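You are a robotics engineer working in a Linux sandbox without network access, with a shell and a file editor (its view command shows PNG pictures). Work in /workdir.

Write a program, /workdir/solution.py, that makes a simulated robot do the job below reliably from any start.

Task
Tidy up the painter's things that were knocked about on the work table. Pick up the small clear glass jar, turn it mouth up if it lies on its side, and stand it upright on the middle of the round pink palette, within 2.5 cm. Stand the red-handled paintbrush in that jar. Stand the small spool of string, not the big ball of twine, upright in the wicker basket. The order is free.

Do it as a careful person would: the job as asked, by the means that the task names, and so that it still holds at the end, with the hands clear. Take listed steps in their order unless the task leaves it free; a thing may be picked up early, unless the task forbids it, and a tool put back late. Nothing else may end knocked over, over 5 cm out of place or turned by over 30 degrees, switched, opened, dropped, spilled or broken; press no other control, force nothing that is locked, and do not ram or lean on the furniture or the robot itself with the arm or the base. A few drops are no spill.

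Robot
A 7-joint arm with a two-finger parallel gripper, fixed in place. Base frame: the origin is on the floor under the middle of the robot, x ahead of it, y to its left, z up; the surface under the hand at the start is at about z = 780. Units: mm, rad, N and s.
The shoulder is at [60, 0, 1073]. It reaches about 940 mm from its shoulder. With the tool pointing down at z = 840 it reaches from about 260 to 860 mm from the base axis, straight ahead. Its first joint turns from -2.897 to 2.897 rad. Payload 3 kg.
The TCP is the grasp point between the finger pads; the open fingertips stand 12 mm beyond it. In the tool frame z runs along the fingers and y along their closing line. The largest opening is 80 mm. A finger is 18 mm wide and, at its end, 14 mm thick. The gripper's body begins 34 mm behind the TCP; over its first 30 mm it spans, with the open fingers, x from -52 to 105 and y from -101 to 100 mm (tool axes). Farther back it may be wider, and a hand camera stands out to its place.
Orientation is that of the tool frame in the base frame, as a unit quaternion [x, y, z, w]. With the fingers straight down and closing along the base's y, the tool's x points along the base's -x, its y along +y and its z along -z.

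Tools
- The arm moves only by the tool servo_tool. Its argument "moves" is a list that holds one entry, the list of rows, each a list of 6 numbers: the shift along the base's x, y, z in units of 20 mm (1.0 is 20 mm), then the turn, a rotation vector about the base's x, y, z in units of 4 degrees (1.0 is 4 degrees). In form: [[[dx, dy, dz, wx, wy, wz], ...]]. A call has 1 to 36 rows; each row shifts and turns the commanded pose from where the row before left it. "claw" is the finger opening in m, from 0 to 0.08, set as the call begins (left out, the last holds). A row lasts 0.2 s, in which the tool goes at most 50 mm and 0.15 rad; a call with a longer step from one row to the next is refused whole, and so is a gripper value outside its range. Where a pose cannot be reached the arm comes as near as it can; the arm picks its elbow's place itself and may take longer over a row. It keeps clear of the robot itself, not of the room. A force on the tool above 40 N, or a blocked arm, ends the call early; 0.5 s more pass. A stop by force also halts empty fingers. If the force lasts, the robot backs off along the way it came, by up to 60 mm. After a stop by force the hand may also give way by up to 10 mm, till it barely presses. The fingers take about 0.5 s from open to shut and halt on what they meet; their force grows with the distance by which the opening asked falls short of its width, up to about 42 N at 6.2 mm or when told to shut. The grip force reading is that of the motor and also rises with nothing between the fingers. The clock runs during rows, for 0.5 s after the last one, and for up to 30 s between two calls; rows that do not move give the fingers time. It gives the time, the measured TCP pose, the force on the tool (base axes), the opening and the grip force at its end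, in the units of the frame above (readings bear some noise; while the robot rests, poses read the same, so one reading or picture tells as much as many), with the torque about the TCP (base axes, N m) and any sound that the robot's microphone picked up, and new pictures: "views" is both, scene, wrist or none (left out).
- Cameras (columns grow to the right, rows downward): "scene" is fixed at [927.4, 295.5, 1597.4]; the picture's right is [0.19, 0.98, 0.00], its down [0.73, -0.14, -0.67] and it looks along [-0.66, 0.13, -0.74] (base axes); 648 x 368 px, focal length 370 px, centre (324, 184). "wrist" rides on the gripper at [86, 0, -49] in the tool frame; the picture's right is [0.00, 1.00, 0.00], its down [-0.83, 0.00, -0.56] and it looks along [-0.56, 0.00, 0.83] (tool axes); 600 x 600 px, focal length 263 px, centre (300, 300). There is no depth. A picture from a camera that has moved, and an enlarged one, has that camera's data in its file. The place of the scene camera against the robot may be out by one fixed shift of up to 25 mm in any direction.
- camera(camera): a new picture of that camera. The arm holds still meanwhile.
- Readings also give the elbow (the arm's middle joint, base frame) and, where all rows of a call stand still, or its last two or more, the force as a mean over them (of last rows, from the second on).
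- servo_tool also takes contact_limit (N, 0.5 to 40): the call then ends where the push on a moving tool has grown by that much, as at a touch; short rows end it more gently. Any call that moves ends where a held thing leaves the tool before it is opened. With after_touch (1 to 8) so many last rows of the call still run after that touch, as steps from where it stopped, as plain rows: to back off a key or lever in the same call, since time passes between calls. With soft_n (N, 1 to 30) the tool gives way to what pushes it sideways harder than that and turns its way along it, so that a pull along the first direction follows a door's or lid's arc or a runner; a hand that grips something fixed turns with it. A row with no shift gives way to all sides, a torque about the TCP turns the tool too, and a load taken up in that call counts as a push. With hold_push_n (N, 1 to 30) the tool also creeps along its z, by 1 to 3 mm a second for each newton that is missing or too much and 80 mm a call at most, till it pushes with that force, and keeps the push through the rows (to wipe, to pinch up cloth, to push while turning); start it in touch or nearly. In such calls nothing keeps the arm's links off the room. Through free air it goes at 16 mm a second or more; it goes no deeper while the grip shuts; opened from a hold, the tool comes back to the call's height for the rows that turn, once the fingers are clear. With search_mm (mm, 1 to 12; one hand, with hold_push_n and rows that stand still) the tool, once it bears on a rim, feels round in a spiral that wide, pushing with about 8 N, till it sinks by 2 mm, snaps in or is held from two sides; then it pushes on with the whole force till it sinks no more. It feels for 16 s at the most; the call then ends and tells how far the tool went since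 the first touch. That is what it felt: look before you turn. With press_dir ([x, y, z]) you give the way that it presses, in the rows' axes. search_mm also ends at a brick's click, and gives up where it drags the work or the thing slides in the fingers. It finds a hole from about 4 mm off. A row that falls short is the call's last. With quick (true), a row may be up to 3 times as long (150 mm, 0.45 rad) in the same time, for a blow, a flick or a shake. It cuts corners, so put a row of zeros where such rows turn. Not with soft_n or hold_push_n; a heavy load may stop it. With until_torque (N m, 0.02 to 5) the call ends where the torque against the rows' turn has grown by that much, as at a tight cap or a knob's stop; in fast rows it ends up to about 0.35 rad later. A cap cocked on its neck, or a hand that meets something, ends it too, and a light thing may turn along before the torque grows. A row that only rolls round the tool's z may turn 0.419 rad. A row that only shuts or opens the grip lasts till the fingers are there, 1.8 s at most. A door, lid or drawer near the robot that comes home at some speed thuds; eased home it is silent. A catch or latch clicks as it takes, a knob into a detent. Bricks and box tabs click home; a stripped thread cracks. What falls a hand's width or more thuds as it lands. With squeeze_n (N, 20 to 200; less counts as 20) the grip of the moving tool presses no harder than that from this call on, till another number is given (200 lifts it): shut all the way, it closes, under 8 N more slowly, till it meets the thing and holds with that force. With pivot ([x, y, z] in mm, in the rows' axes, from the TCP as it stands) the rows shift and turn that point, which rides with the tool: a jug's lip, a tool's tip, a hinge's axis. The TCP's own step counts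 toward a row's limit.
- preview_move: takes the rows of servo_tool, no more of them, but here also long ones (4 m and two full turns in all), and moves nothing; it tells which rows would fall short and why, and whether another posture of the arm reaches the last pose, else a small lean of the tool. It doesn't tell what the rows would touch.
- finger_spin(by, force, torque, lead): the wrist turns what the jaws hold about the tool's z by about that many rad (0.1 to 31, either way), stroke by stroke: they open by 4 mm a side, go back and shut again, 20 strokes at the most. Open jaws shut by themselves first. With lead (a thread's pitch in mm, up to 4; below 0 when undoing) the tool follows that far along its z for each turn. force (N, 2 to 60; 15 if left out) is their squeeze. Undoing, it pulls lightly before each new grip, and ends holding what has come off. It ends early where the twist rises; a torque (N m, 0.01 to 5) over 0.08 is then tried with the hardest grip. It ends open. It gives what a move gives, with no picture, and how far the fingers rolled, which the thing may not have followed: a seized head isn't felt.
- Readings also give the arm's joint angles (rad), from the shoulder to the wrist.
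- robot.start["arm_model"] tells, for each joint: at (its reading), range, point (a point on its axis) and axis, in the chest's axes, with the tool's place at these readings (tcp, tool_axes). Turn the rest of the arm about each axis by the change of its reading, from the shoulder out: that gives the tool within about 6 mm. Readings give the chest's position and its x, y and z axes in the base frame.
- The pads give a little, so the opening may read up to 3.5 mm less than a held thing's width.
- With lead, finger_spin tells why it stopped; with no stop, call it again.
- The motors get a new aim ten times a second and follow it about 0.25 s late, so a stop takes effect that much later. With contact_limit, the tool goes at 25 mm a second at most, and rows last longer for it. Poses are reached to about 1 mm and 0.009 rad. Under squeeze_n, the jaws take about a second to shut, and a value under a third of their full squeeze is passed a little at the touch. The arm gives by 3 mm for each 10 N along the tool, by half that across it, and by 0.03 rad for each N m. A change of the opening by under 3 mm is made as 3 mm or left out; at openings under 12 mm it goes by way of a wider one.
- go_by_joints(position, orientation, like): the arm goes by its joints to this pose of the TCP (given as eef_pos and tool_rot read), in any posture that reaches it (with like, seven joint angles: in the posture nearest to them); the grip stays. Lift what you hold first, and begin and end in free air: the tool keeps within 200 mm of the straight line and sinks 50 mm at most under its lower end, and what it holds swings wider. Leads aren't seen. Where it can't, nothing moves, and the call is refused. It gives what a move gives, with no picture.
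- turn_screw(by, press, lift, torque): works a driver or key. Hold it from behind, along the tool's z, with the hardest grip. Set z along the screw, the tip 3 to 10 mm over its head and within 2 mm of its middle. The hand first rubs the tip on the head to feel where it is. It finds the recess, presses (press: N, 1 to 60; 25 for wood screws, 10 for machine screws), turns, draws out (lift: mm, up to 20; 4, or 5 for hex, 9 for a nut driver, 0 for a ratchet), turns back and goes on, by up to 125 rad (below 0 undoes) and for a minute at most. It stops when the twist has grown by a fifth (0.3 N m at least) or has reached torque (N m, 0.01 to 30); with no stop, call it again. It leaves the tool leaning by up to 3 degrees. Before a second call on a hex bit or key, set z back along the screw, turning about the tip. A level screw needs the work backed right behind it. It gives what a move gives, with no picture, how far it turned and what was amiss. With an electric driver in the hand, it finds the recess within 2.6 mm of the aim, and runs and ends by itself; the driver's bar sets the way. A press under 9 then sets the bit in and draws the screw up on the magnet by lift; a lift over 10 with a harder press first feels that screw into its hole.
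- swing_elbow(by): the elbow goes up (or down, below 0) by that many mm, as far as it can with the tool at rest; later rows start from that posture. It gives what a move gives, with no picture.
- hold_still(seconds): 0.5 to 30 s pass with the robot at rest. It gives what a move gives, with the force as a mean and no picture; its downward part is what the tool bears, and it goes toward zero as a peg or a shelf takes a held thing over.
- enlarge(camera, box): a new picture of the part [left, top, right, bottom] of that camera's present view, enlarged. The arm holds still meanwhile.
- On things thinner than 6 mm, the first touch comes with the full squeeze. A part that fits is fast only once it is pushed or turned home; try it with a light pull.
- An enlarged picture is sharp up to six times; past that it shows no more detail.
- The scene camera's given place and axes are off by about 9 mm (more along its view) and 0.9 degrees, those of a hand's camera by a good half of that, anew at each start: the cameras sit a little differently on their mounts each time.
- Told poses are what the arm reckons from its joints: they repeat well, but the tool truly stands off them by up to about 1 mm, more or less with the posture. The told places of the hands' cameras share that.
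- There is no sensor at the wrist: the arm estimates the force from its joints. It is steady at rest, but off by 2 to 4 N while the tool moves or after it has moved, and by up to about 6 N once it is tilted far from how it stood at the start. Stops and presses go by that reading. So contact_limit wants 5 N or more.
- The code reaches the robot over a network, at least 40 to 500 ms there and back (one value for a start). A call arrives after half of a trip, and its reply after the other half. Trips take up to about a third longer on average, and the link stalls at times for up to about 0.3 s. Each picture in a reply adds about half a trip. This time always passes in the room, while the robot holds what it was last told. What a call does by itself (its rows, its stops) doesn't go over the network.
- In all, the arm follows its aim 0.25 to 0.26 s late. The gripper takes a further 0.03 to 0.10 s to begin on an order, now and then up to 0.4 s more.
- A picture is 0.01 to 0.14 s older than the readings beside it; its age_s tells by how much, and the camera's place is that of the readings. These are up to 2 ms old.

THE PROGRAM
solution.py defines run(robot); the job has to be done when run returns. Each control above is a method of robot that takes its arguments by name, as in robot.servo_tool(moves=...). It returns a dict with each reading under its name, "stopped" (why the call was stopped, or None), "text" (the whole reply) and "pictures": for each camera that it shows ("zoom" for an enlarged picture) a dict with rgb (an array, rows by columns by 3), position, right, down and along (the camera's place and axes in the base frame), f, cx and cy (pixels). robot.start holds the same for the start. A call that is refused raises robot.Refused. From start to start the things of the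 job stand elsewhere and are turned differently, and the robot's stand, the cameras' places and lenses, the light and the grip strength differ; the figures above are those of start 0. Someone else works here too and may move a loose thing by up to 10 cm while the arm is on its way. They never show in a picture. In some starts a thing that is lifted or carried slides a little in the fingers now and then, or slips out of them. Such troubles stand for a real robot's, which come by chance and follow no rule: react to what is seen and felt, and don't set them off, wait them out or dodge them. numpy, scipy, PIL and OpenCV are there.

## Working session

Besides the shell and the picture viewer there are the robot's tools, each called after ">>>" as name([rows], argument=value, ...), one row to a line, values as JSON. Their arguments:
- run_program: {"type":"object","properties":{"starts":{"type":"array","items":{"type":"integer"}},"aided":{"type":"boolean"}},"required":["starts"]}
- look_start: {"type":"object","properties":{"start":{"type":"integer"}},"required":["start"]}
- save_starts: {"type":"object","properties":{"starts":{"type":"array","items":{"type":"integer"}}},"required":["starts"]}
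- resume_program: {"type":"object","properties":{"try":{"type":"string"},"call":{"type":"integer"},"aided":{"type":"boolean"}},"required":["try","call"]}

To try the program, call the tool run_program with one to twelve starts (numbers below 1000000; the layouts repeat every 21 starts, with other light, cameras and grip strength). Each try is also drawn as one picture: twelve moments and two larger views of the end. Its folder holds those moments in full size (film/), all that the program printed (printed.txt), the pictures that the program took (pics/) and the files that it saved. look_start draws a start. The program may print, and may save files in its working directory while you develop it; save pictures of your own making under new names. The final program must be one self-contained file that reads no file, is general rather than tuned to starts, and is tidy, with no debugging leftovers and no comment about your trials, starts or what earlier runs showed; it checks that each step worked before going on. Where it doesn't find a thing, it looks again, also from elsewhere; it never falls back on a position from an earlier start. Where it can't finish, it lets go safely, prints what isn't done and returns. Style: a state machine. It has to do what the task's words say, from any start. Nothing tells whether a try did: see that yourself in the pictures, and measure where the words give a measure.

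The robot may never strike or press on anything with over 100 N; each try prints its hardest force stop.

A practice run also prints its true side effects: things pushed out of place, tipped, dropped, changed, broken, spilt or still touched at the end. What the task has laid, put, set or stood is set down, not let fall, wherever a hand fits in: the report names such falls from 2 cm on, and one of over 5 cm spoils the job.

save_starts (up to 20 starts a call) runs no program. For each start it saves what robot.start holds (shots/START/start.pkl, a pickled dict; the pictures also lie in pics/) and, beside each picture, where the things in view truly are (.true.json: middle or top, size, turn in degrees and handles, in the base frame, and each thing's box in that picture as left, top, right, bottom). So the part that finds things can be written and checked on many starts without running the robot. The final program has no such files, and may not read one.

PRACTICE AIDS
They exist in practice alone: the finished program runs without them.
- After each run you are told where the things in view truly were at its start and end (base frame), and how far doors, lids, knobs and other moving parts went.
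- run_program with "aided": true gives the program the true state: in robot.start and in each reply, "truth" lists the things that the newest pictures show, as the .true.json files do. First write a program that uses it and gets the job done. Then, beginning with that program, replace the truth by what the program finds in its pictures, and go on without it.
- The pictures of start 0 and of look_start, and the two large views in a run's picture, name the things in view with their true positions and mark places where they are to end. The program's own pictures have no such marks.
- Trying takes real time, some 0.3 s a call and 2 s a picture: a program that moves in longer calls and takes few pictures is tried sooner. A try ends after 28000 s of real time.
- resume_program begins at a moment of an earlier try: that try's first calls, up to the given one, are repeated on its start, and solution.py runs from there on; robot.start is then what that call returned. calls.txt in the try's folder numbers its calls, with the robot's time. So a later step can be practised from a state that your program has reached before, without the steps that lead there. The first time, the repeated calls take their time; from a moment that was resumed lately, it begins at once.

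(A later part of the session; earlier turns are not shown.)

```bash
cd /workdir && sed -n 330,630p src/d_job.py; cat src/z_dev.py
```

```text
        self.map_room()
        return State.CHOOSE

    def choose(self):
        self.proper_places = {shape: self.proper_places[shape] for shape in self.out_of_place()}
        fishing = self.is_to_be_fished() and self.tries[SPOOL] < self.MAX_TRIES
        for self.shape in self.proper_places:
            if self.tries[self.shape] < self.MAX_TRIES and not (fishing and self.shape is BASKET):
                return State.CLEAR_WAY
        due = [shape for shape in LOOSE
               if self.is_due(shape) and self.tries[shape] < self.MAX_TRIES]
        if not due:
            self.tries[None] += 1
            unsure = len(self.things) < len(SHAPES) and self.tries[None] < 2
            return State.SURVEY if unsure else State.FINISH
        self.shape = min(due, key=lambda shape: self.tries[shape] // 3)
        self.tries[self.shape] += 1
        return State.INSPECT

    def inspect(self):
        for shape in (HOME_OF[self.shape], self.shape):
            if self.find_again(shape, self.look_closely(shape)) is None:
                del self.things[shape]
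                return State.SURVEY
        if not self.is_due(self.shape):
            return State.CHOOSE
        self.map_room()
        return State.PREPARE

    def first_possible(self, ways):
        return next((plan for plan, path in itertools.islice(ways, 12)
                     if self.hand.can_follow(path)), None)

    def prepare(self):
        """Plan to take the thing home; else to clear its way, or to lay it somewhere handier."""
        near = self.in_the_way(*(middle(shape, self.things[shape])
                                 for shape in (self.shape, HOME_OF[self.shape])))
        errands = [(shape, False) for shape in near if not self.is_home(shape)]
        errands.append((self.shape, False))
        if self.shape is not BRUSH or self.is_done(JAR):
            errands.insert(0, (self.shape, True))
        for self.shape, home in errands:
            self.plan = self.first_possible(
                self.planner.plans(self.shape, home, self.hand.pose, self.hand.joints))
            if self.plan:
                return State.APPROACH
        if self.shape is SPOOL and self.is_to_be_fished() and BASKET not in self.proper_places:
            self.plan = self.first_possible(self.planner.pulls(self.hand.pose, self.hand.joints))
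            if self.plan:
                self.shape, self.proper_places[BASKET] = BASKET, self.things[BASKET]
                return State.PUSH
        self.withdraw(0)
        return State.CHOOSE

    def approach(self):
        rod = self.things[self.shape]
        self.travel(backed(self.plan.grasp, STAND_OFF), claw=OPENING[self.shape] / 1000)
        moved = self.find_again(self.shape, [self.hand.look()])
        if moved is None or moved > 8:
            self.withdraw(0)
            return State.SURVEY
        shift = middle(self.shape, self.things[self.shape]) - middle(self.shape, rod)
        self.plan = self.plan._replace(grasp=shifted(self.plan.grasp, shift * (1, 1, 0)))
        return State.GRASP

    def holds(self):
        return abs(self.hand.opening - self.grip) < min(7, self.grip / 2)

    def grasp(self):
        self.hand.glide(backed(self.plan.grasp, 60), 12)
        self.reach(backed(self.plan.grasp, 36))
        expected = rod_in_tool(self.hand.pose, self.things[self.shape])
        found = fit_in_hand(self.shape, expected, self.hand.look())
        if not found or np.linalg.norm(middle(self.shape, found)
                                       - middle(self.shape, expected)) > 12:
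            raise Interrupted("the thing is not before the fingers")
        self.reach(self.plan.grasp)
        self.hand.set_fingers(0, 5)
        self.grip = self.hand.opening
        if abs(self.grip - 2 * self.shape.flank[0][1]) > (18 if self.shape is SPOOL else 7):
            raise Interrupted(f"the fingers closed to {self.grip} mm")
        self.load, self.carries = self.plan.load, 0
        self.hand.glide(shifted(self.hand.pose, 20 * UP), 8)
        self.check_hold()
        loose = self.shape is not BRUSH and self.slide() > 12 and self.tries[self.shape] < 8
        stays = self.plan.home and (loose or self.is_home(self.shape))
        return State.PUT_BACK if stays else State.CARRY

    def slide(self):
        """How far the held thing lies from where the plan has it in the fingers."""
        return displacement(self.shape, self.load.hold, self.plan.load.hold)

    def reach(self, pose):
        if self.hand.feel_to(pose, 4.5) > 4:
            raise Interrupted(self.hand.reply["stopped"] or "the arm fell short")

    def check_hold(self):
        self.measure_hold()
        if not self.holds():
            raise Interrupted("the thing has left the fingers")

    def measure_hold(self):
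        """Look at the held thing and learn how it sits in the fingers now."""
        view = self.hand.look()
        bristles_hide_it = self.shape is BRUSH and self.load.hold.axis[0] > 0
        if not bristles_hide_it:
            play = 0.01 if self.shape is BRUSH else 15.0
            self.load = Load(self.shape, fit_in_hand(*self.load, view, play) or self.load.hold)
        view.hide(self.shape, rod_in_world(self.hand.pose, self.load.hold))

    def sight_of_home(self, poses):
        """How much of the rim of the thing's home shows from poses, and how steeply."""
        base, view = HOME_OF[self.shape], self.hand.view
        rim = (rim_points(base, self.things[base]) - poses[:, None, :3]) @ tool_axes(poses)
        sight = tool_axes(poses)[:, 2, None] @ unit(CAMERA - rim.mean(1))[..., None]
        return view.sees(view.project(view.tcp + rim @ view.tool.T)).mean(1), sight[:, 0, 0]

    def lookout(self):
        """A pose near the hover from which the camera sees the thing's home."""
        hover = self.planner.hover(self.plan)
        ahead, aside = level(hover[3]), level(hover[3] + np.pi / 2)
        poses = hover + np.array([
            (*(a * ahead + b * aside + up * UP), 0, tilt * (self.plan.grasp[4] - hover[4]))
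            for a, b, up, tilt in itertools.product(range(-150, 151, 50), (-70, 0, 70),
                                                    (0, 40, 80), (0, 0.5, 0.75, 1))])
        seen, steep = self.sight_of_home(poses)
        fussy = HOME_OF[self.shape] is JAR
        cost = (np.linalg.norm((poses - hover) * (1, 1, 2, 0, 100), axis=1) / 100
                + 12 * ramp(seen, 1.0 if fussy else 0.55, 0) + 12 * fussy * (1 - steep))
        points = to_world(poses, np.vstack([HAND, surface_points(*self.load)]))
        cost += tightness(self.planner.room.gap(points, [self.shape]), 15)
        best = np.argsort(cost)[:20]
        poses, cost = self.planner.with_strain(poses[best], cost[best], self.hand.pose,
                                               self.hand.joints)
        return poses[np.argmin(cost)] if len(poses) else hover

    def home_has_moved(self):
        """Look for the held thing's home, if it is in view."""
        if not self.plan.home or self.sight_of_home(self.hand.pose[None])[0] < 0.4:
            return False
        moved = self.find_again(HOME_OF[self.shape], [self.hand.view], 10)
        if moved is None and self.tries[self.shape] < 3:
            self.carries = self.MAX_CARRIES
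            raise Interrupted("the place to set it on is gone")
        return moved is not None and moved > 10

    def keep_or_replan(self, moved):
        """Plan the setting down anew, if the home has moved or the thing has slid."""
        if moved or self.slide() > 3:
            plan = self.first_possible(self.planner.replans(self.plan._replace(load=self.load),
                                                            self.hand.pose, self.hand.joints))
            if plan is None and (moved or self.slide() > 13):
                raise Interrupted("no way to set it down")
            self.plan = plan or self.plan

    def is_hovering(self):
        return path_marks(np.array([self.hand.pose, self.planner.hover(self.plan)]))[-1] < 12

    def carry(self):
        self.carries += 1
        if self.carries > self.MAX_CARRIES:
            return State.PUT_BACK
        self.keep_or_replan(False)
        self.travel(self.lookout() if self.plan.home else self.planner.hover(self.plan))
        self.check_hold()
        moved = self.home_has_moved()
        if self.plan.home and self.shape is BRUSH and not self.is_home(JAR):
            return State.PUT_BACK
        self.keep_or_replan(moved)
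        if moved:
            return State.CARRY
        return State.SET_DOWN if self.is_hovering() else State.ALIGN

    def align(self):
        self.travel(self.planner.hover(self.plan))
        self.check_hold()
        moved = self.shape is not BRUSH and self.home_has_moved()
        self.keep_or_replan(moved)
        if moved:
            return State.CARRY
        if not self.is_hovering():
            self.travel(self.planner.hover(self.plan))
        return State.SET_DOWN

    def set_down(self):
        """Go down until the thing bears on something, about where it should."""
        if self.shape is SPOOL and self.plan.home:
            self.hand.glide(shifted(self.plan.setting, 50 * UP), 13)
        in_jar = self.shape is BRUSH and self.plan.home
        self.reach(shifted(self.plan.setting, (45 if in_jar else 14) * UP))
        for _ in range(2):
            if self.hand.feel_to(shifted(self.plan.setting, -16 * UP), 1.5, 6) < 21:
                break
        if not self.holds():
            raise Interrupted("the thing has left the fingers")
        return State.RELEASE

    def put_back(self):
        if level_distance(self.hand.pose[:3], self.plan.grasp[:3]) > 5:
            self.travel(shifted(self.plan.grasp, 40 * UP))
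        self.hand.feel_to(shifted(self.plan.grasp, -3 * UP), 2)
        return State.RELEASE

    def withdraw(self, retreat):
        way = self.planner.way_out(self.hand.pose, retreat)
        self.hand.glide(way[:2], 14)
        self.hand.glide(way[2:])
        self.straighten_arm()

    def release(self):
        self.things[self.shape] = rod_in_world(self.hand.pose, self.load.hold)
        self.hand.set_fingers(OPENING[self.shape], 5)
        self.load = None
        self.fallen.discard(self.shape)
        self.withdraw(RETREAT[self.shape])
        return State.SURVEY

    def clear_way(self):
        """Plan to slide a thing back to its place, or first to move what lies in its way."""
        shape, place = self.shape, self.proper_places[self.shape]
        self.tries[shape] += 1
        if self.find_again(shape, self.look_closely(shape)) is None:
            return State.SURVEY
        self.map_room()
        now, goal = self.things[shape].foot, place.foot
        pose, joints = self.hand.pose, self.hand.joints
        blockers = shape is PALETTE and self.in_the_way(now, (now + goal) / 2, goal)
        self.plan = not blockers and self.first_possible(
            self.planner.pushes(shape, goal, pose, joints))
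        if self.plan:
            return State.PUSH
        planner = Planner(self.arm, self.planner.room.with_thing(shape._replace(name=""), place))
        behind = now + (shape.radius + 30) * unit(now - goal)
        for self.shape in reversed(blockers or self.in_the_way(behind)):
            self.plan = self.first_possible(planner.plans(self.shape, False, pose, joints))
            if self.plan:
                return State.APPROACH
        self.tries[shape] += 2
        return State.CHOOSE

    def push(self):
        self.travel(backed(self.plan.grasp, 40), claw=OPENING[self.shape] / 1000)
        self.reach(self.plan.grasp)
        self.hand.feel_to(self.plan.setting, 4.5, 12)
        away = unit(self.plan.grasp[:3] - self.plan.setting[:3])
        self.hand.glide(shifted(self.hand.pose, 8 * away), 4)
        self.withdraw(STAND_OFF)
        return State.SURVEY

    def recover(self):
        if self.troubles > self.MAX_TROUBLES:
            return State.LET_GO
        if self.load and self.holds():
            self.measure_hold()
            self.hand.glide(self.planner.lifted_clear(self.hand.pose, self.load), 10)
            return State.CARRY
        if self.load:
            self.fallen.add(self.shape)
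            if PALETTE in self.things:
                self.proper_places.setdefault(PALETTE, self.things[PALETTE])
        self.load = None
        self.hand.set_fingers(OPENING.get(self.shape, FULL_OPENING))
        if self.planner:
            self.withdraw(50)
        return State.SURVEY

    def unwind(self):
        """Get the arm out of a posture in which it is stuck."""
        self.hand.raise_elbow()
        rise = max(TABLE + 300 - self.hand.pose[2], 0)
        with contextlib.suppress(FellShort):
            self.hand.glide(shifted(self.hand.pose, rise * UP), 14)
        if self.load and self.holds():
            return State.CARRY
        rest = self.arm.rest_pose(self.hand.pose)
        self.hand.go_by_joints(rest, self.arm.rest_joints(rest))
        return State.SURVEY

    def let_go(self):
        """The last resort: lower what is held until it bears on something, and leave it."""
        if self.load and self.holds():
            self.hand.feel_to(shifted(self.hand.pose, (TABLE - self.hand.pose[2]) * UP), 4)
            self.hand.set_fingers(OPENING[self.shape], 5)
        self.load = None
        self.hand.glide(backed(self.hand.pose, STAND_OFF), 14)
        return State.FINISH if self.troubles > self.MAX_TROUBLES else State.RECOVER

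    def finish(self):
        left = [f"the {shape.name} fell into its place" if self.is_home(shape) else WORDS[shape]
                for shape in LOOSE if not self.is_done(shape)]
        left += [f"the {shape.name} is not back in its place" for shape in self.out_of_place()]
        print("Not done: " + "; ".join(left) if left else "Done.")
        return State.END


def run(robot):
    Job(robot).run()


# ======================= development harness (not part of the final program) =======================
import pickle as _pk, time as _tm, traceback as _tb, os as _os
np.set_printoptions(precision=2, suppress=True, linewidth=220)
_NAME = {'jar': 'brush jar', 'spool': 'string spool', 'brush': 'wash brush', 'palette': 'round palette', 'basket': 'wicker basket'}
_LOG, _TRUTH, _LINES = [], {}, []
_MODEL = {'at': [1.23255, -0.32079, 0.23684, 2.21168, 0.07871, 1.2411, 1.43571], 'range': [[-2.86234, 2.86234], [-1.72788, 1.72788], [-2.86234, 2.86234], [0.10472, 3.03687], [-2.86234, 2.86234], [-0.57596, 3.12414], [-3.64774, 2.07694]], 'point': [[60.0, 0.0, 0.0], [60.0, 0.0, 0.0], [26.9, -94.0, 299.9], [33.9, -15.8, 325.2], [81.3, 371.4, 279.5], [81.3, 371.4, 279.5], [93.4, 458.8, 172.7]], 'axis': [[0.0, 0.0, 1.0], [-0.9433, 0.3319, 0.0], [-0.1047, -0.2975, 0.949], [-0.9909, 0.1126, -0.074], [0.1305, 0.9378, -0.3216], [-0.9904, 0.138, 0.0005], [-0.0002, 0.0023, -1.0]], 'slides': [False, False, False, False, False, False, False], 'tcp': [93.4, 459.0, 72.7], 'tool_axes': [[-1.0, 0.0034, 0.0002], [0.0034, 1.0, 0.0023], [-0.0002, 0.0023, -1.0]]}
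def _say(*a):
    _LINES.append(' '.join(str(x) for x in a))
    if _os.environ.get('DEVOUT'): print(_LINES[-1])
class _Rec:
    def __init__(s, robot):
        s._r, s.start, s.Refused = robot, robot.start, robot.Refused
        if 'arm_model' not in s.start or 'wrist' not in s.start['pictures'] or 'scene' not in s.start['pictures']:
            p = {**robot.camera(camera='scene')['pictures'], **robot.camera(camera='wrist')['pictures']}
            s.start = {'arm_model': _MODEL, **s.start, 'pictures': p}
        _LOG.append(('start', {}, s.start)); s._note(s.start)
    def _note(s, r):
        for t in r.get('truth') or []:
            if t['name'] in _NAME.values() or t['name'] == 'wash brush jar':
                if t['name'] == 'wicker basket' and 'centre' in t: continue
                _TRUTH[t['name']] = t
    def __getattr__(s, n):
        def call(**k):
            try: r = getattr(s._r, n)(**k)
            except s.Refused as e:
                _LOG.append((n, k, str(e))); _say('   REFUSED', n, e); raise
            _LOG.append((n, k, r)); s._note(r)
            if n == 'servo_tool' and (r['stopped'] or 'contact_limit' in k or not np.any(k['moves'][0])):
                _say(f"   #{len(_LOG)-1} t={r['clock']} z={r['eef_pos'][2]} w={r['width']} ff={r['finger_force']} F={r['contact_force']} q={np.array(r['joint angles'])}", (r['stopped'] or '')[:110])
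            if n in ('go_by_joints', 'swing_elbow'): _say('   JOINTS', n, np.array(r['joint angles']), r['eef_pos'], r['stopped'])
            if 'out of reach' in r['text']: _say('   SHORT', [l for l in r['text'].split('\n') if 'out of reach' in l][0][48:])
            if 'sound' in r['text']: _say('   SOUND', [l for l in r['text'].split('\n') if 'sound' in l])
            if n == 'preview_move' and 'would fall short: row' in r['text']: _say('   preview', r['text'][17:110])
            return r
        return call
def _err(shape, rod):
    t = _TRUTH.get(_NAME[shape.name])
    if not t or rod is None: return ''
    return f"err {(middle(shape, rod) - t['centre']) if 'centre' in t else (rod.foot - t['top'])[:2]} tilt{t.get('tilt')}".replace('  ', ' ')
def _wrap(cls, name, after=None, before=None):
    f = getattr(cls, name)
    def g(self, *a, **k):
        if before: before(self, *a)
        t = _tm.process_time()
        try: r = f(self, *a, **k)
        except Interrupted as e:
            _say('   !!', name, e); raise
        except Exception:
            _say('   !!EXC', _tb.format_exc()); raise
        if after: after(self, r, _tm.process_time() - t, *a)
        return r
    setattr(cls, name, g)
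for _s in State:
    if _s is not State.END:
        _wrap(Job, _s.name.lower(), before=lambda j, n=_s.name: _say(f"{n} #{len(_LOG)-1} t={j.hand.reply['clock']}", j.shape.name if j.shape else ''))
_search, _refit = search, refit
def search(shape, views, *a):
    r = _search(shape, views, *a)
    _say(f'   search {shape.name} {r.score:.2f} seen {r.seen:.1f}', *((middle(shape, r.rod).round(0), r.rod.axis, _err(shape, r.rod)) if r.rod else ())); return r
def refit(shape, rod, views, *a):
    r = _refit(shape, rod, views, *a)
    _say(f'   refit {shape.name} {r.score:.2f} seen {r.seen:.1f}', middle(shape, r.rod).round(0), r.rod.axis, _err(shape, r.rod)); return r
def _plan(j, p, dt, *a):
    if p and p.load is None: _say(f'   push cost {p.cost:.1f}', p.grasp, p.setting)
    elif p: _say(f'   plan cost {p.cost:.1f} {p.load.shape.name} home={p.home} g={p.grasp[:3].round(0)}{np.degrees(p.grasp[3:]).round(0)} s={p.setting[:3].round(0)}{np.degrees(p.setting[3:]).round(0)} hold={p.load.hold.foot.round(1)}')
    else: _say('   no plan')
_wrap(Job, 'first_possible', _plan)
_fih = fit_in_hand
def fit_in_hand(shape, hold, v, *a):
    h = _fih(shape, hold, v, *a); w = lambda h: Rod(v.tcp + v.tool @ h.foot, v.tool @ h.axis)
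    if h is None: _say('   hold NONE', _err(shape, w(hold)))
    else: _say('   hold', f'sc {outline_score(shape, w(h), [HeldView(v)])[0]:.2f} d={displacement(shape, h, hold):.0f}', h.foot.round(0), f'{np.degrees(np.arctan2(-h.axis[0], -h.axis[2])):.1f}', f'w={v.opening}', 'at', v.tcp.round(0), _err(shape, w(h)), f'mine{np.degrees(np.arccos(w(h).axis[2])):.0f}')
    return h
_wrap(Hand, 'glide', before=lambda h, path, *a: _say(f'   carry top {np.atleast_2d(path)[:, 2].max() - 780:.0f}') if a == (24,) else None)
_run = run
def run(robot):
    try: _run(_Rec(robot))
    except Exception:
        _say(_tb.format_exc()); print(_tb.format_exc()[-600:])
    finally:
        if not _os.environ.get('DEVOUT'):
            open('dev.txt', 'w').write('\n'.join(_LINES) + '\n'); _pk.dump(_LOG, open('log.pkl', 'wb'))
```

```bash
cd /workdir && cat src/b_eyes.py | sed -n 1,290p
```

```text
# ------------------------------------------------------------------------------------ vision

def table_colour(rgb):
    """The median colour of the yellow table top, or None where too little of it shows."""
    r, g, b = rgb[:380:2, ::2].reshape(-1, 3).T.astype(float) + 8
    yellow = (b < 0.66 * g) & (g > 0.6 * r) & (g < 1.08 * r) & (g > 100)
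    if yellow.mean() < 0.1:
        return None
    unclipped = yellow & (r < 260)
    redness = np.median((r / g)[unclipped if unclipped.sum() > 300 else yellow])
    return np.median(g[yellow]) * np.array([redness, 1.0, np.median((b / g)[yellow])])


def log_colours(rgb, table):
    return np.log((cv2.GaussianBlur(rgb.astype(np.float32), (0, 0), 0.8) + 8) / np.float32(table))


def colour_maps(rgb, table):
    """How much each pixel looks like each material (0 to 255), judged against the table."""
    logs = log_colours(rgb, table)
    light, blue = logs[..., 1], logs[..., 2] - logs[..., 1]
    warm = logs[..., 0] - light + 0.3 * blue
    soft_blue, soft_warm = (cv2.GaussianBlur(m, (0, 0), 1.2) for m in (blue, warm))
    pink = ramp(blue, 0.6, 0.95) * ramp(warm, 0.3, 0.6)
    red = ramp(warm, 0.25, 0.65) * ramp(blue, 1.0, 0.8)
    off_grey = warm - 0.3 * blue + 0.21, blue - 0.69
    chroma, white = np.hypot(*off_grey), light + np.minimum(np.minimum(*off_grey), 0)
    tan = (ramp(blue, 0.1, 0.25) * ramp(blue, 0.7, 0.55) * ramp(soft_warm, 0.02, 0.07)
           * ramp(warm, 0.42, 0.3) * ramp(light, -1.2, -0.85) * ramp(light, 0.2, 0.1))
    dark = cv2.morphologyEx(ramp(light, -0.5, -0.9), cv2.MORPH_CLOSE, disc(4))
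    wood = (soft_blue < 0.15) & (light > -0.55) & (np.abs(soft_warm) < 0.17)
    sheen = (soft_blue < 0.45) & (light > 0.2 * soft_blue) & (np.abs(soft_warm) < 0.06)
    flat = wood | sheen | (pink > 0.5) | ((blue > 1.15) & (warm < 0.1))
    flat = cv2.morphologyEx(flat.astype(np.uint8), cv2.MORPH_OPEN, disc(2))
    maps = {"pink": pink, "red": red, "tan": tan, "dark": dark, "grey": ramp(chroma, 0.4, 0.15),
            "glass": ramp(chroma, 0.66, 0.2) * ramp(white, -0.75, -0.4), "wood": wood,
            "flat": cv2.morphologyEx(flat, cv2.MORPH_CLOSE, disc(2))}
    return {name: np.rint(255.0 * share).astype(np.uint8) for name, share in maps.items()}


def disc(radius):
    return cv2.getStructuringElement(cv2.MORPH_ELLIPSE, (2 * radius + 1, 2 * radius + 1))


def outline(shape, rod, eye):
    """Points on the outline of a thing as seen from the eye, with their outward directions."""
    height = (eye - rod.foot) @ rod.axis
    across = eye - rod.foot - height * rod.axis + 1e-6
    toward = unit(across)
    frame = np.array([toward, np.cross(rod.axis, toward)])
    (s0, r0), (s1, r1) = shape.flank
    grazing = (r0 + (r1 - r0) * (height - s0) / (s1 - s0)) / np.linalg.norm(across)
    spacing = max(3.0, shape.radius / 10)
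    points, tangents, outward = [], [], []
    for (s, radius, rounding), end in zip(shape.rims, (-1, 1)):
        angles = np.linspace(0, 2 * np.pi, int(2 * np.pi * radius / spacing), endpoint=False)
        in_ferrule = shape.name == BRUSH.name and end > 0
        angles = angles[(np.cos(angles) > grazing) != (end * (height - s) > 0 and not in_ferrule)]
        radial = np.c_[np.cos(angles), np.sin(angles)] @ frame
        points.append(station(rod, s) + radius * radial)
        tangents.append(np.c_[-np.sin(angles), np.cos(angles)] @ frame)
        outward.append(np.c_[radial * (not in_ferrule) + end * rod.axis,
                             np.full(len(angles), rounding)])
    if abs(grazing) < 1:
        share = np.linspace(0, 1, max(2, int((s1 - s0) / spacing)))
        for side in (-1, 1):
            radial = np.array([grazing, side * np.sqrt(1 - grazing ** 2)]) @ frame
            a, b = station(rod, s0) + r0 * radial, station(rod, s1) + r1 * radial
            points.append(a + np.outer(share, b - a))
            tangents.append(np.tile(b - a, (len(share), 1)))
            outward.append(np.tile(np.append(radial, 0), (len(share), 1)))
    points, outward = np.vstack(points), np.vstack(outward)
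    normals = unit(np.cross(np.vstack(tangents), points - eye))
    normals *= np.where(np.sum(normals * outward[:, :3], 1) < 0, -1, 1)[:, None]
    return points + outward[:, 3:] * normals, normals


class View:
    """A picture of the hand camera."""

    def __init__(self, reply, mount, table):
        picture = reply["pictures"]["wrist"]
        self.rgb, self.f = picture["rgb"], picture["f"]
        self.centre = np.array([picture["cx"], picture["cy"]])
        self.told_place = np.array(picture["position"])
        self.told_axes = np.array([picture[k] for k in ("right", "down", "along")]).T
        self.tcp, self.opening = np.array(reply["eef_pos"]), reply["width"]
        self.tool = Rotation.from_quat(reply["tool_rot"]).as_matrix()
        own = table_colour(self.rgb)
        self.table = table if own is None else own
        self.maps = colour_maps(self.rgb, self.table)
        self.remount(mount)

    def remount(self, mount):
        self.eye = self.told_place + self.told_axes @ mount[:3]
        self.axes = self.told_axes @ Rotation.from_rotvec(mount[3:]).as_matrix()

    def project(self, points):
        local = (points - self.eye) @ self.axes
        return self.centre + self.f * local[..., :2] / np.maximum(local[..., 2:], 1.0)

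    def on_plane(self, pixels, z=TABLE):
        rays = np.c_[(pixels - self.centre) / self.f, np.ones(len(pixels))] @ self.axes.T
        return self.eye + rays * ((z - self.eye[2]) / np.minimum(rays[:, 2:], -1e-3))

    def from_above(self, image, grid, height):
        """An image laid out on the cells of a floor grid that is raised by a height."""
        origin = grid[0, 0]
        span = np.c_[grid[0, 1] - origin, grid[1, 0] - origin, origin + height * UP - self.eye]
        lens = np.c_[self.f * np.eye(3, 2), np.append(self.centre - 0.5, 1)]
        return cv2.warpPerspective(image, lens @ self.axes.T @ span, grid.shape[1::-1],
                                   flags=cv2.INTER_LINEAR | cv2.WARP_INVERSE_MAP)

    def cover(self, points, margin=0):
        """The mask of the pixels that a convex body covers."""
        mask = np.zeros(self.rgb.shape[:2], np.uint8)
        points = points[(points - self.eye) @ self.axes[:, 2] > 5]
        if len(points):
            corners = np.clip(self.project(points), -9000, 9000).astype(np.int32)
            cv2.fillConvexPoly(mask, cv2.convexHull(corners), 1)
        return (cv2.dilate(mask, disc(margin)) if margin else mask) > 0

    def cover_of(self, shape, rod, margin=0):
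        mask = self.cover(outline(shape, rod, self.eye)[0], margin)
        if shape is BRUSH:
            head = shape._replace(radius=HEAD_RADIUS)
            mask |= self.cover(ring_points(head, rod, [FERRULE[0], shape.length], 12), margin)
        return mask

    @property
    def palm_row(self):
        return int(self.project(self.tcp + self.tool @ (20.0, 0.0, -34.0))[1]) - 16

    @cached_property
    def clear(self):
        """1 where the hand does not hide the room."""
        hidden = np.any([self.cover(self.tcp + part @ self.tool.T, 7)
                         for part in finger_parts(self.opening)], axis=0)
        hidden[self.palm_row:] = True
        return (~hidden).astype(np.uint8)

    def hide(self, shape, rod):
        self.clear[self.cover_of(shape, rod, 5)] = 0

    @staticmethod
    def sample(image, pixels, order=1):
        where = np.moveaxis(pixels[..., ::-1] - 0.5, -1, 0)
        return ndimage.map_coordinates(image, where, np.float32, order, mode="constant")

    def colour(self, name, pixels):
        return self.sample(self.maps[name], pixels) / 255

    def sees(self, pixels):
        return self.sample(self.clear, pixels) > 0.99

    def contrast(self, shape, inner, outer):
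        """How surely a thing ends between these pixels, and which of them can be seen."""
        return (self.colour(shape.colour, inner) - self.colour(shape.colour, outer),
                self.sees(inner) & self.sees(outer))

    @cached_property
    def grain(self):
        """Places and descriptors of the marks on the table top."""
        near_wood = cv2.morphologyEx(self.maps["wood"], cv2.MORPH_CLOSE, disc(5))
        marks, descriptors = cv2.SIFT_create(1200, contrastThreshold=0.012).detectAndCompute(
            cv2.cvtColor(self.rgb, cv2.COLOR_RGB2GRAY), near_wood)
        return np.array([m.pt for m in marks]).reshape(-1, 2) + 0.25, descriptors


class HeldView:
    """A view of the held thing. It lies in the hand's shade, so any edge counts for it."""

    def __init__(self, view):
        self.view, self.eye, self.project = view, view.eye, view.project
        self.channels = cv2.split(log_colours(view.rgb, view.table))
        pads = [view.cover(view.tcp + tip @ view.tool.T) for tip in finger_parts(view.opening)[:2]]
        self.clear = (~np.any(pads, axis=0)).astype(np.float32)
        self.clear[view.palm_row:] = 0

    def contrast(self, shape, inner, outer):
        sample, colour = self.view.sample, self.view.colour
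        edge = np.linalg.norm([sample(c, inner) - sample(c, outer) for c in self.channels], axis=0)
        own = np.maximum(colour(shape.colour, inner) - colour(shape.colour, outer), 0)
        return (0.65 * np.tanh(edge / 0.3) + 0.35 * own,
                sample(self.clear, inner) * sample(self.clear, outer) > 0.99)


class Mount:
    """The error of the hand camera's mount, found from marks that several pictures share."""

    ENOUGH_VIEWS = 11

    def __init__(self):
        self.error = np.zeros(6)
        self.views, self.pairs = [], []

    def learn(self, view):
        if len(self.views) >= self.ENOUGH_VIEWS or len(view.grain[0]) < 12:
            return
        self.pairs += [pair for other in self.views[-5:] if (pair := self.match(view, other))]
        self.views.append(view)
        if self.pairs:
            self.error = least_squares(self.misfit, self.error, loss="soft_l1", f_scale=0.7,
                                       x_scale=[1, 1, 1, 0.002, 0.002, 0.002]).x
            for known in self.views:
                known.remount(self.error)

    @staticmethod
    def match(one, other):
        (a, a_looks), (b, b_looks) = one.grain, other.grain
        near = np.linalg.norm(one.on_plane(a)[:, None] - other.on_plane(b), axis=2) < 45
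        found = cv2.BFMatcher().knnMatch(a_looks, b_looks, 2, mask=near.astype(np.uint8))
        good = [m[0] for m in found if len(m) == 2 and m[0].distance < 0.75 * m[1].distance]
        if len(good) < 12:
            return None
        a, b = a[[m.queryIdx for m in good]], b[[m.trainIdx for m in good]]
        plane, agree = cv2.findHomography(a, b, cv2.RANSAC, 1.5)
        if plane is None or agree.sum() < 12:
            return None
        return one, other, a[agree.ravel() > 0], b[agree.ravel() > 0]

    def misfit(self, error):
        for view in self.views:
            view.remount(error)
        return np.concatenate([error / (10, 10, 10, 0.02, 0.02, 0.02)]
                              + [(one.on_plane(a) - other.on_plane(b))[:, :2].ravel()
                                 for one, other, a, b in self.pairs])


# A posture turns a few numbers into a rod: where they start, and how far each may stray.
Posture = namedtuple("Posture", "build start spread")
Fit = namedtuple("Fit", "rod score seen")


def standing(shape, point, z=TABLE, inverted=False):
    def build(p):
        foot = np.array([p[0], p[1], z])
        return Rod(foot + shape.length * UP, -UP) if inverted else Rod(foot, UP)
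    return Posture(build, point[:2], (50, 50))


def lying(shape, point, azimuth, slope=0.0, z=TABLE, play=0.1):
    def build(p):
        axis = np.cos(p[3]) * level(p[2]) + np.sin(p[3]) * UP
        height = z + (shape.flank[0][1] * np.cos(p[3]) + shape.length / 2 * abs(np.sin(p[3])))
        return Rod(np.array([p[0], p[1], height]) - axis * shape.length / 2, axis)
    return Posture(build, (point[0], point[1], azimuth, slope), (50, 50, 1.0, play))


def leaning(foot, axis):
    """A rod with its foot at a known height, free to lean any way."""
    return Posture(lambda p: Rod(np.array([p[0], p[1], foot[2]]), unit(np.array([p[2], p[3], 1]))),
                   (*foot[:2], *axis[:2] / axis[2]), (10, 10, 0.5, 0.5))


def gripped(view, hold, spread, slide=0.0, turn=0.0):
    """A held rod that may have slid along or across itself, or turned about the closing line."""
    reach = hold.foot @ hold.axis
    pivot = hold.foot - reach * hold.axis

    def build(p):
        axis = Rotation.from_rotvec((0, p[2], 0)).apply(hold.axis)
        foot = pivot + (reach + p[0]) * axis + p[1] * np.cross((0, 1, 0), axis) + (0, p[3], 0)
        return Rod(view.tcp + view.tool @ foot, view.tool @ axis)
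    return Posture(build, (slide * spread[0], 0, turn, 0), spread)


def edge_offsets(view, shape, rod, reach):
    """For the points of a thing's outline: how far off, in pixels, its colour really ends."""
    points, normals = outline(shape, rod, view.eye)
    pixels = view.project(points)
    out = view.project(points + normals) - pixels
    scale = np.maximum(np.linalg.norm(out, axis=1), 1e-6)
    steps = np.arange(-10, 11) * np.maximum(reach * scale / 8, 0.5)[:, None]
    probes = pixels[:, None] + unit(out)[:, None] * steps[..., None]
    drop, shown = view.contrast(shape, probes[:, :-3], probes[:, 3:])
    drop = np.maximum(drop[:, :-1] + drop[:, 1:], 0) / 2 * shown[:, :-1] * shown[:, 1:]
    ticks = np.arange(-8, 9)
    peak = np.argmax(drop * np.exp(-(ticks / 9.0) ** 2), axis=1)
    near = drop ** 2 * (np.abs(ticks - ticks[peak][:, None]) <= 2)
    offset = np.sum(near * steps[:, 2:-2], 1) / (near.sum(1) + 1e-9)
    return points, normals * scale[:, None], offset, drop[np.arange(len(peak)), peak], scale


def outline_score(shape, rod, views):
    """The contrast along a thing's outline (1 at best), and how much of the outline shows."""
    contrasts, total = [], 0
    for view in views:
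        points, normals = outline(shape, rod, view.eye)
```

```bash
cd /workdir && cat src/b_eyes.py | sed -n 290,530p; cat dev/rp.py; cat dev/inb3.py
```

```text
        points, normals = outline(shape, rod, view.eye)
        pixels = view.project(points)
        out = view.project(points + normals) - pixels
        step = unit(out) * np.maximum(0.08 * shape.radius * np.linalg.norm(out, axis=1), 2)[:, None]
        contrast, shown = view.contrast(shape, pixels - step, pixels + step)
        contrasts.append(contrast[shown])
        total += len(points) / len(views)
    contrasts = np.concatenate(contrasts)
    enough = min(0.35 * len(views), 1.2) * total
    return contrasts.sum() / max(len(contrasts), enough), len(contrasts) / total


def fit(shape, posture, views, reaches=(16, 12, 8, 5, 3, 3)):
    """Move a thing's outline onto the edges of its colour in all the views."""
    start, spread = np.array(posture.start, float), np.array(posture.spread, float)
    values = start.copy()
    for reach in reaches:
        rod = posture.build(values)
        nudged = [posture.build(values + nudge) for nudge in 1e-3 * np.diag(spread)]
        shifts = np.array([n.foot - rod.foot for n in nudged]) * 1e3
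        turns = np.cross(rod.axis, [n.axis for n in nudged]) * 1e3
        rows, wanted = [np.eye(len(values))], [(start - values) / spread]
        for view in views:
            points, normals, offset, drop, scale = edge_offsets(view, shape, rod, reach)
            weight = 0.5 * drop / np.hypot(1, offset / np.maximum(0.4 * reach * scale, 0.7))
            motion = normals @ shifts.T + np.cross(points - rod.foot, normals) @ turns.T
            rows.append(weight[:, None] * motion)
            wanted.append(weight * offset)
        values += spread * np.linalg.lstsq(np.vstack(rows), np.concatenate(wanted), rcond=None)[0]
    rod = posture.build(values)
    return Fit(rod, *outline_score(shape, rod, views))


def mean_colour(views, colour, points):
    """A colour's strength at points in space, over the views that see them."""
    total, count = 0.0, 0.0
    for view in views:
        pixels = view.project(points)
        shown = view.sees(pixels)
        total, count = total + shown * view.colour(colour, pixels), count + shown
    return total / np.maximum(count, 1)


def floor_grid(centre, reach, step):
    xs, ys = (np.arange(c - reach, c + reach, step) for c in centre[:2])
    return np.stack(np.meshgrid(xs, ys, [TABLE], indexing="ij"), -1)[:, :, 0]


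def table_top(views, grid):
    """The cells of a floor grid that lie on the table."""
    wood = ndimage.binary_opening(mean_colour(views, "wood", grid) > 0.5, iterations=3)
    top = np.zeros(wood.shape, np.uint8)
    if wood.any():
        cv2.fillConvexPoly(top, cv2.convexHull(cv2.findNonZero(wood.astype(np.uint8))), 1)
    return top > 0


def patterned_tops(views, grid):
    """Points where all the views show the same pattern: they lie on top of something."""
    def mean(image):
        return cv2.blur(image, (7, 7))

    greys = [cv2.GaussianBlur(view.rgb.mean(2, dtype=np.float32), (0, 0),
                              2.0 * view.f / (view.eye[2] - TABLE)) for view in views]
    best, tops = np.zeros(grid.shape[:2]), np.full(grid.shape[:2], np.nan)
    for height in np.arange(0, 140, 3.0):
        total = energy = count = 0
        for view, grey in zip(views, greys):
            shown = np.float32(mean(np.float32(view.from_above(view.clear, grid, height))) > 0.99)
            pattern = view.from_above(grey, grid, height)
            pattern -= mean(pattern)
            pattern *= shown / np.sqrt(mean(pattern ** 2) + 9)
            total, energy, count = total + pattern, energy + pattern ** 2, count + shown
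        agreement = mean((total ** 2 - energy) / np.maximum(count * (count - 1), 1))
        agreement = np.where(agreement > np.where(count > 2, 0.55, 0.75), agreement, 0)
        tops[agreement > 0.9 * best] = height
        best = np.maximum(best, agreement)
    return (grid + tops[..., None] * UP)[best > 0]


def blobs(shape, views, grid, allowed, lies, count=8):
    """The most likely places and directions for a thing, from its colour seen from above."""
    step = grid[1, 0, 0] - grid[0, 0, 0]
    half = shape.rims[1][0] / 2
    colour = mean_colour(views, shape.colour, grid + UP * (shape.radius if lies else half))
    border = max(8.0, 0.3 * shape.radius)
    span = int((np.hypot(half, shape.radius) + border) / step) + 1
    x, y = np.mgrid[-span:span + 1, -span:span + 1] * step
    azimuths = np.arange(0, np.pi, min(np.pi / 8, shape.radius / half)) if lies else [0.0]
    responses = []
    for a in azimuths:
        along, across = x * np.cos(a) + y * np.sin(a), y * np.cos(a) - x * np.sin(a)
        out = (np.maximum(np.abs(along) - half, np.abs(across) - shape.radius) if lies
               else np.hypot(x, y) - 0.9 * shape.radius)
        inside, around = out <= 0, (out > step / 2) & (out <= border + step / 2)
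        responses.append(cv2.filter2D(colour, -1, inside / inside.sum() - around / around.sum()))
    best = np.max(responses, axis=0) * allowed
    peaks = np.argwhere((best > 0.2) & (best == ndimage.maximum_filter(best, int(40 / step))))
    return [(grid[i, j], azimuths[np.argmax([r[i, j] for r in responses])])
            for i, j in sorted(peaks, key=lambda p: -best[p[0], p[1]])[:count]]


def appraise(shape, posture, views, things):
    """Fit a thing, and temper the score of its outline by what else it has to show."""
    mouth_up = shape is JAR and is_upright(posture.build(posture.start))
    rod, score, seen = fit(LIP if mouth_up else shape, posture, views)
    if shape is JAR and -0.06 < rod.axis[2] < 0.13:
        flat = lying(JAR, middle(JAR, rod), bearing(rod.axis), JAR_SLOPE, play=0.001)
        rod, score, seen = fit(JAR, flat, views, (5, 3, 3))

    def along(colour, span):
        return mean_colour(views, colour, station(rod, np.linspace(*span, 6))).mean()

    if shape is BRUSH and rod.axis[2] > 0.7:
        score = outline_score(STEM, rod, views)[0]
    elif shape is BRUSH:
        score *= 0.55 + 0.45 * ramp(along("grey", FERRULE) - along("grey", BRISTLES), 0, 0.6)
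    if shape is JAR:
        if mouth_up:
            score = 0.7 * score + 0.3 * outline_score(JAR, rod, views)[0]
            score *= FAINTER_ON_PINK if rod.foot[2] > TABLE else 1.0
        elif abs(rod.axis[2]) < 0.7:
            score *= 0.9 + 0.2 * lip_bulge(rod, views)
        score *= 1 - 0.6 * along("tan", (20, 65))
    if shape is SPOOL:
        score *= 0.92 + 0.08 * hole_at_top(rod, views)
        score *= HIDDEN_BY_WICKER if bed_height(middle(shape, rod), things) > TABLE else 1.0
    return Fit(rod, score, seen)


def lip_bulge(rod, views):
    """How much wider a lying jar is at its mouth than at its foot, from -1 to 1."""
    bulges = []
    for view in views:
        stations = station(rod, np.array([[79.0, 81.0], [4.0, 6.0]]))[:, :, None, None]
        aside = unit(np.cross(rod.axis, view.eye - rod.foot))
        pixels = view.project(stations + np.multiply.outer([[-31.0, -33.0], [31.0, 33.0]], aside))
        if view.sees(pixels).all():
            mouth, foot = view.colour("glass", pixels)
            bulges.append(mouth.mean() - foot.mean())
    return np.clip(2 * np.mean(bulges), -1, 1) if bulges else 0.0


def hole_at_top(rod, views):
    """Whether the spool's hole is at its top (1) or at its foot (-1); 0 if neither end shows."""
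    votes, total = 0.0, 0.0
    for view, (end, side) in itertools.product(views, ((0, -1), (SPOOL.length, 1))):
        hole, face = (view.project(ring_points(SPOOL._replace(radius=radius), rod, [end], 8))
                      for radius in (HOLE_RADIUS / 2, 2 * HOLE_RADIUS))
        sight = view.eye - station(rod, end)
        pixels_across = 2 * HOLE_RADIUS * view.f * side * (sight @ rod.axis) / (sight @ sight)
        weight = ramp(pixels_across, 3, 8) * view.sees(face).all()
        inside, around = (view.sample(view.rgb[..., 1], pixels) + 1 for pixels in (hole, face))
        votes += weight * side * (2 * ramp(inside.min() / np.median(around), 0.8, 0.6) - 1)
        total += weight
    return votes / max(total, 1.0)


def rest_height(point, things, bases=(BASKET, PALETTE)):
    """The height of what a thing stands on at this point."""
    for shape in bases:
        if shape in things and level_distance(point, things[shape].foot) < 0.65 * shape.radius:
            return things[shape].foot[2] + shape.floor
    return TABLE


def bed_height(point, things):
    """The height of what the lower end of a lying thing rests on."""
    return rest_height(point, things, (BASKET,))


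def is_in_basket(shape, things):
    return bed_height(middle(shape, things[shape]), things) > TABLE


def postures_in_jar(jar):
    yield leaning(station(jar, JAR.floor), UP)
    for azimuth in np.arange(0, 2 * np.pi, np.pi / 6):
        yield leaning(station(jar, JAR.floor) - 20 * level(azimuth), unit(level(azimuth) + 2 * UP))


def search(shape, views, grid, allowed, things):
    """The best fit of a thing within the allowed cells, given the things that may carry it."""
    postures = []
    if shape is not BRUSH:
        for point, _ in blobs(shape, views, grid, allowed, False):
            z = rest_height(point, things) if shape in LOOSE else TABLE
            postures.append(standing(shape, point, z))
            if shape in LOOSE:
                postures.append(standing(shape, point, z, inverted=True))
    if shape in LOOSE:
        for point, azimuth in blobs(shape, views, grid, allowed, True):
            for a in (azimuth, azimuth + np.pi):
                to_middle = (shape.length - shape.rims[1][0]) / 2 * level(a)
                postures.append(lying(shape, point + to_middle, a, z=bed_height(point, things)))
    if shape is BRUSH and JAR in things and is_upright(things[JAR]):
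        postures += postures_in_jar(things[JAR])
    fits = [appraise(shape, posture, views, things) for posture in postures]
    return max(fits, key=lambda found: found.score, default=Fit(None, 0.0, 0.0))


def refit(shape, rod, views, things):
    """Fit a thing again, starting from where it was last seen."""
    centre = middle(shape, rod)
    if abs(rod.axis[2]) > 0.95 and shape is not BRUSH:
        z = rest_height(centre, things) if shape in LOOSE else TABLE
        posture = standing(shape, centre, z, inverted=rod.axis[2] < 0)
    elif rod.axis[2] > 0.7:
        posture = leaning(*rod)
    else:
        posture = lying(shape, centre, bearing(rod.axis), np.arcsin(rod.axis[2]),
                        bed_height(centre, things), 0.1 if len(views) > 1 else 0.001)
    return appraise(shape, posture, views, things)


def fit_in_hand(shape, hold, view, play=15.0):
    """How a thing lies in the tool's axes, given how it is thought to; None if it isn't there.

    The play is how far it may have slid along itself. The soft spool does not turn between the
    pads, and faint glass has to fit clearly better somewhere else before it counts as moved.
    """
    close_up, sure = [HeldView(view)], {BRUSH: 0.85, JAR: 0.68, SPOOL: 0.86}[shape]
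    spread, turns = (((play, 8, 0.001, 1), [0]) if shape is SPOOL
                     else ((play, 3, 0.3, 1), [0, -0.2, 0.2, -0.45, 0.45]))
    rod, score, _ = fit(shape, gripped(view, hold, spread), close_up, (5, 3, 3, 2, 2))
    if score < sure:
        for slide, turn in itertools.product((0, -0.8, 0.8), turns):
            other = fit(shape, gripped(view, hold, spread, slide, turn), close_up, (8, 5, 3, 2, 2))
            if other.score > score + 0.04:
                rod, score, _ = other
    if score < 0.7 * sure:
        return None
    unmoved = Rod(view.tcp + view.tool @ hold.foot, view.tool @ hold.axis)
    if shape is JAR and score < outline_score(shape, unmoved, close_up)[0] + 0.09:
        return hold
    return Rod((rod.foot - view.tcp) @ view.tool, rod.axis @ view.tool)
"""offline helpers: load a run's log and rebuild its views"""
import sys,time,glob; sys.path.insert(0,'/workdir/dev')
from lib import *
exec(''.join(open(f'/workdir/src/{n}.py').read() for n in ('a_head','b_eyes','c_plan','d_job')))
np.set_printoptions(precision=2,suppress=True,linewidth=200)
NAME={'jar':'brush jar','spool':'string spool','brush':'wash brush','palette':'round palette','basket':'wicker basket'}
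def runlog(name):
    return pickle.load(open(glob.glob(f'/workdir/runs/{name}*/log.pkl')[0],'rb'))
def views_of(L,only=None):
    m=Mount(); V={}; last=None; table=(230,190,95)
    for k,(n,a,r) in enumerate(L):
        if isinstance(r,str) or n=='preview_move': continue
        last={**(last or {}),**r}
        if n in('start','camera') and 'wrist' in r['pictures']:
            if only is not None and k not in only and len(m.views)>=m.ENOUGH_VIEWS: continue
            v=View(last,m.error,table); table=v.table; m.learn(v); v.truth={t['name']:t for t in r.get('truth') or []}; V[k]=v
    for v in V.values(): v.remount(m.error)
    return V
def crop(v,img,c,half,S=200):
    uv=v.project(np.array(c,float)); half=half*v.f/((np.array(c)-v.eye)@v.axes[:,2]); k=S/(2*half)
    M=np.array([[k,0,-(uv[0]-.5-half)*k],[0,k,-(uv[1]-.5-half)*k]])
    return cv2.warpAffine(img,M,(S,S),flags=cv2.INTER_LINEAR)
def drawn(v,shape,rod,img=None,col=(0,0,255)):
    im=(v.rgb if img is None else img).copy()
    for p in v.project(outline(shape,rod,v.eye)[0]):
        if 0<=p[0]<600 and 0<=p[1]<600: im[int(p[1]),int(p[0])]=col
    return im
def grey(m): return np.dstack([np.clip(m*255,0,255).astype(np.uint8)]*3)
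def true_things(vs):
    T={}
    for v in vs: T.update(v.truth)
    things={}
    for sh in (PALETTE,BASKET,SPOOL,JAR,BRUSH):
        t=T[NAME[sh.name]]; c=np.array(t.get('centre',t.get('top')),float); g=floor_grid(c,300,4.); things[sh]=search(sh,vs,g,level_distance(g,c)<120,things).rod
    return things,T
def room_image(room,k=3):
    h=((room.clutter<0)*np.arange(1,33)*8).max(2); im=cv2.applyColorMap(np.clip(h,0,255).astype(np.uint8),cv2.COLORMAP_TURBO)[...,::-1].copy(); im[(h==0)&(room.inland[...,0]>0)]=255
    im=cv2.resize(im,None,fx=k,fy=k,interpolation=0)
    for sh,r in room.things.items():
        p=(middle(sh,r)-room.origin)/8*k; cv2.circle(im,(int(p[1]),int(p[0])),int(sh.radius/8*k),(255,0,255),1)
    return im
def pose_of(r,shoulder):
    x,y,z=Rotation.from_quat(r['tool_rot']).as_matrix().T; q=r['joint angles']
    h=bearing(np.array(r['eef_pos'])-shoulder)+np.pi-q[6]
    return np.array([*r['eef_pos'],h+wrap(np.arctan2(y[0],-y[1])-h),np.arctan2(-x[2],-z[2])])
import re
def spans_of(name):
    d=glob.glob(f'/workdir/runs/{name}*')[0]; L=runlog(name); s=0; spans=[]
    for n,k in re.findall(r'^(SURVEY|PREPARE) #(\d+)',open(d+'/dev.txt').read(),re.M):
        if n=='SURVEY': s=int(k)
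        else: spans.append([i for i in range(s,int(k)+1) if L[i][0]=='camera'])
    return L,spans
def scene_at(name,i):
    L,spans=spans_of(name); sp=spans[i]; V=views_of(L[:sp[-1]+1],sp); vs=[V[k] for k in sp]; things,T=true_things(vs)
    arm=Arm(L[0][2]); centre=arm.shoulder+500*level(bearing(things[PALETTE].foot-arm.shoulder)); r=L[sp[-1]-1][2]
    return vs,things,arm,centre,pose_of(r,arm.shoulder),np.array(r['joint angles'])
def room_pic(room,vs,k=2):
    im=room_image(room,k)
    for v in vs:
        p=(v.eye-room.origin)/8*k; cv2.circle(im,(int(p[1]),int(p[0])),2,(0,0,0),-1)
    return im
def cached_scene(name,i,fix=None):
    import os; f=f'/tmp/c_{name}_{i}.pkl'
    if not os.path.exists(f):
        vs,things,arm,centre,pose,J=scene_at(name,i)
        if fix: fix(vs,things)
        pickle.dump((Room(vs,centre,things).__dict__,runlog(name)[0][2],pose,J),open(f,'wb'))
    d,st,pose,J=pickle.load(open(f,'rb')); room=Room.__new__(Room); room.__dict__=d
    room.things={next(s for s in SHAPES if s.name==k.name):v for k,v in room.things.items()}
    return Planner(Arm(st),room),pose,J
def show_plans(P,shape,pose,J,n=4):
    for home in (True,False):
        t=time.time()
        for p,path in itertools.islice(P.plans(shape,home,pose,J),n): print(p.cost.round(1),p.grasp[:3].round(),np.degrees(p.grasp[3:]).round(),p.setting[:3].round(),np.degrees(p.setting[3:]).round(),path[:,2].max().round(),path_marks(path)[-1].round())
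        print('home',home,f'{time.time()-t:.1f}s')
exec(open('/workdir/dev/rp.py').read())
for name in sys.argv[1].split(','):
    P,pose,J=cached_scene(name,0); b=P.room.things[BASKET]; az=bearing(b.foot-P.arm.shoulder)
    pose=P.arm.rest_pose(np.append(b.foot,(0,0))); J=np.array(P.arm.rest_joints(pose),float)
    J=P.arm.follow(J,np.array([[pose]*6]))[0][0,-1]
    pl=next(iter(P.pulls(pose,J)),None)
    print(name,'basket at',level_distance(b.foot,P.arm.shoulder).round(),'pull',pl and (level_distance(pl[0].grasp[:3],pl[0].setting[:3])-14).round(),end=': ')
    for r,a in [(35,0),(35,1.57),(68,0),(68,.8),(68,1.57),(68,2.3),(68,3.14)]:
        Q=Planner(P.arm,P.room.with_thing(SPOOL,Rod(b.foot+6*UP+r*level(az+a),UP)))
        p=next(iter(Q.plans(SPOOL,True,pose,J)),None); q=p or next(iter(Q.plans(SPOOL,False,pose,J)),None)
        print(f'({r},{a})', 'H' if p else 'P' if q else '-', end=' ',flush=True)
    print()
```

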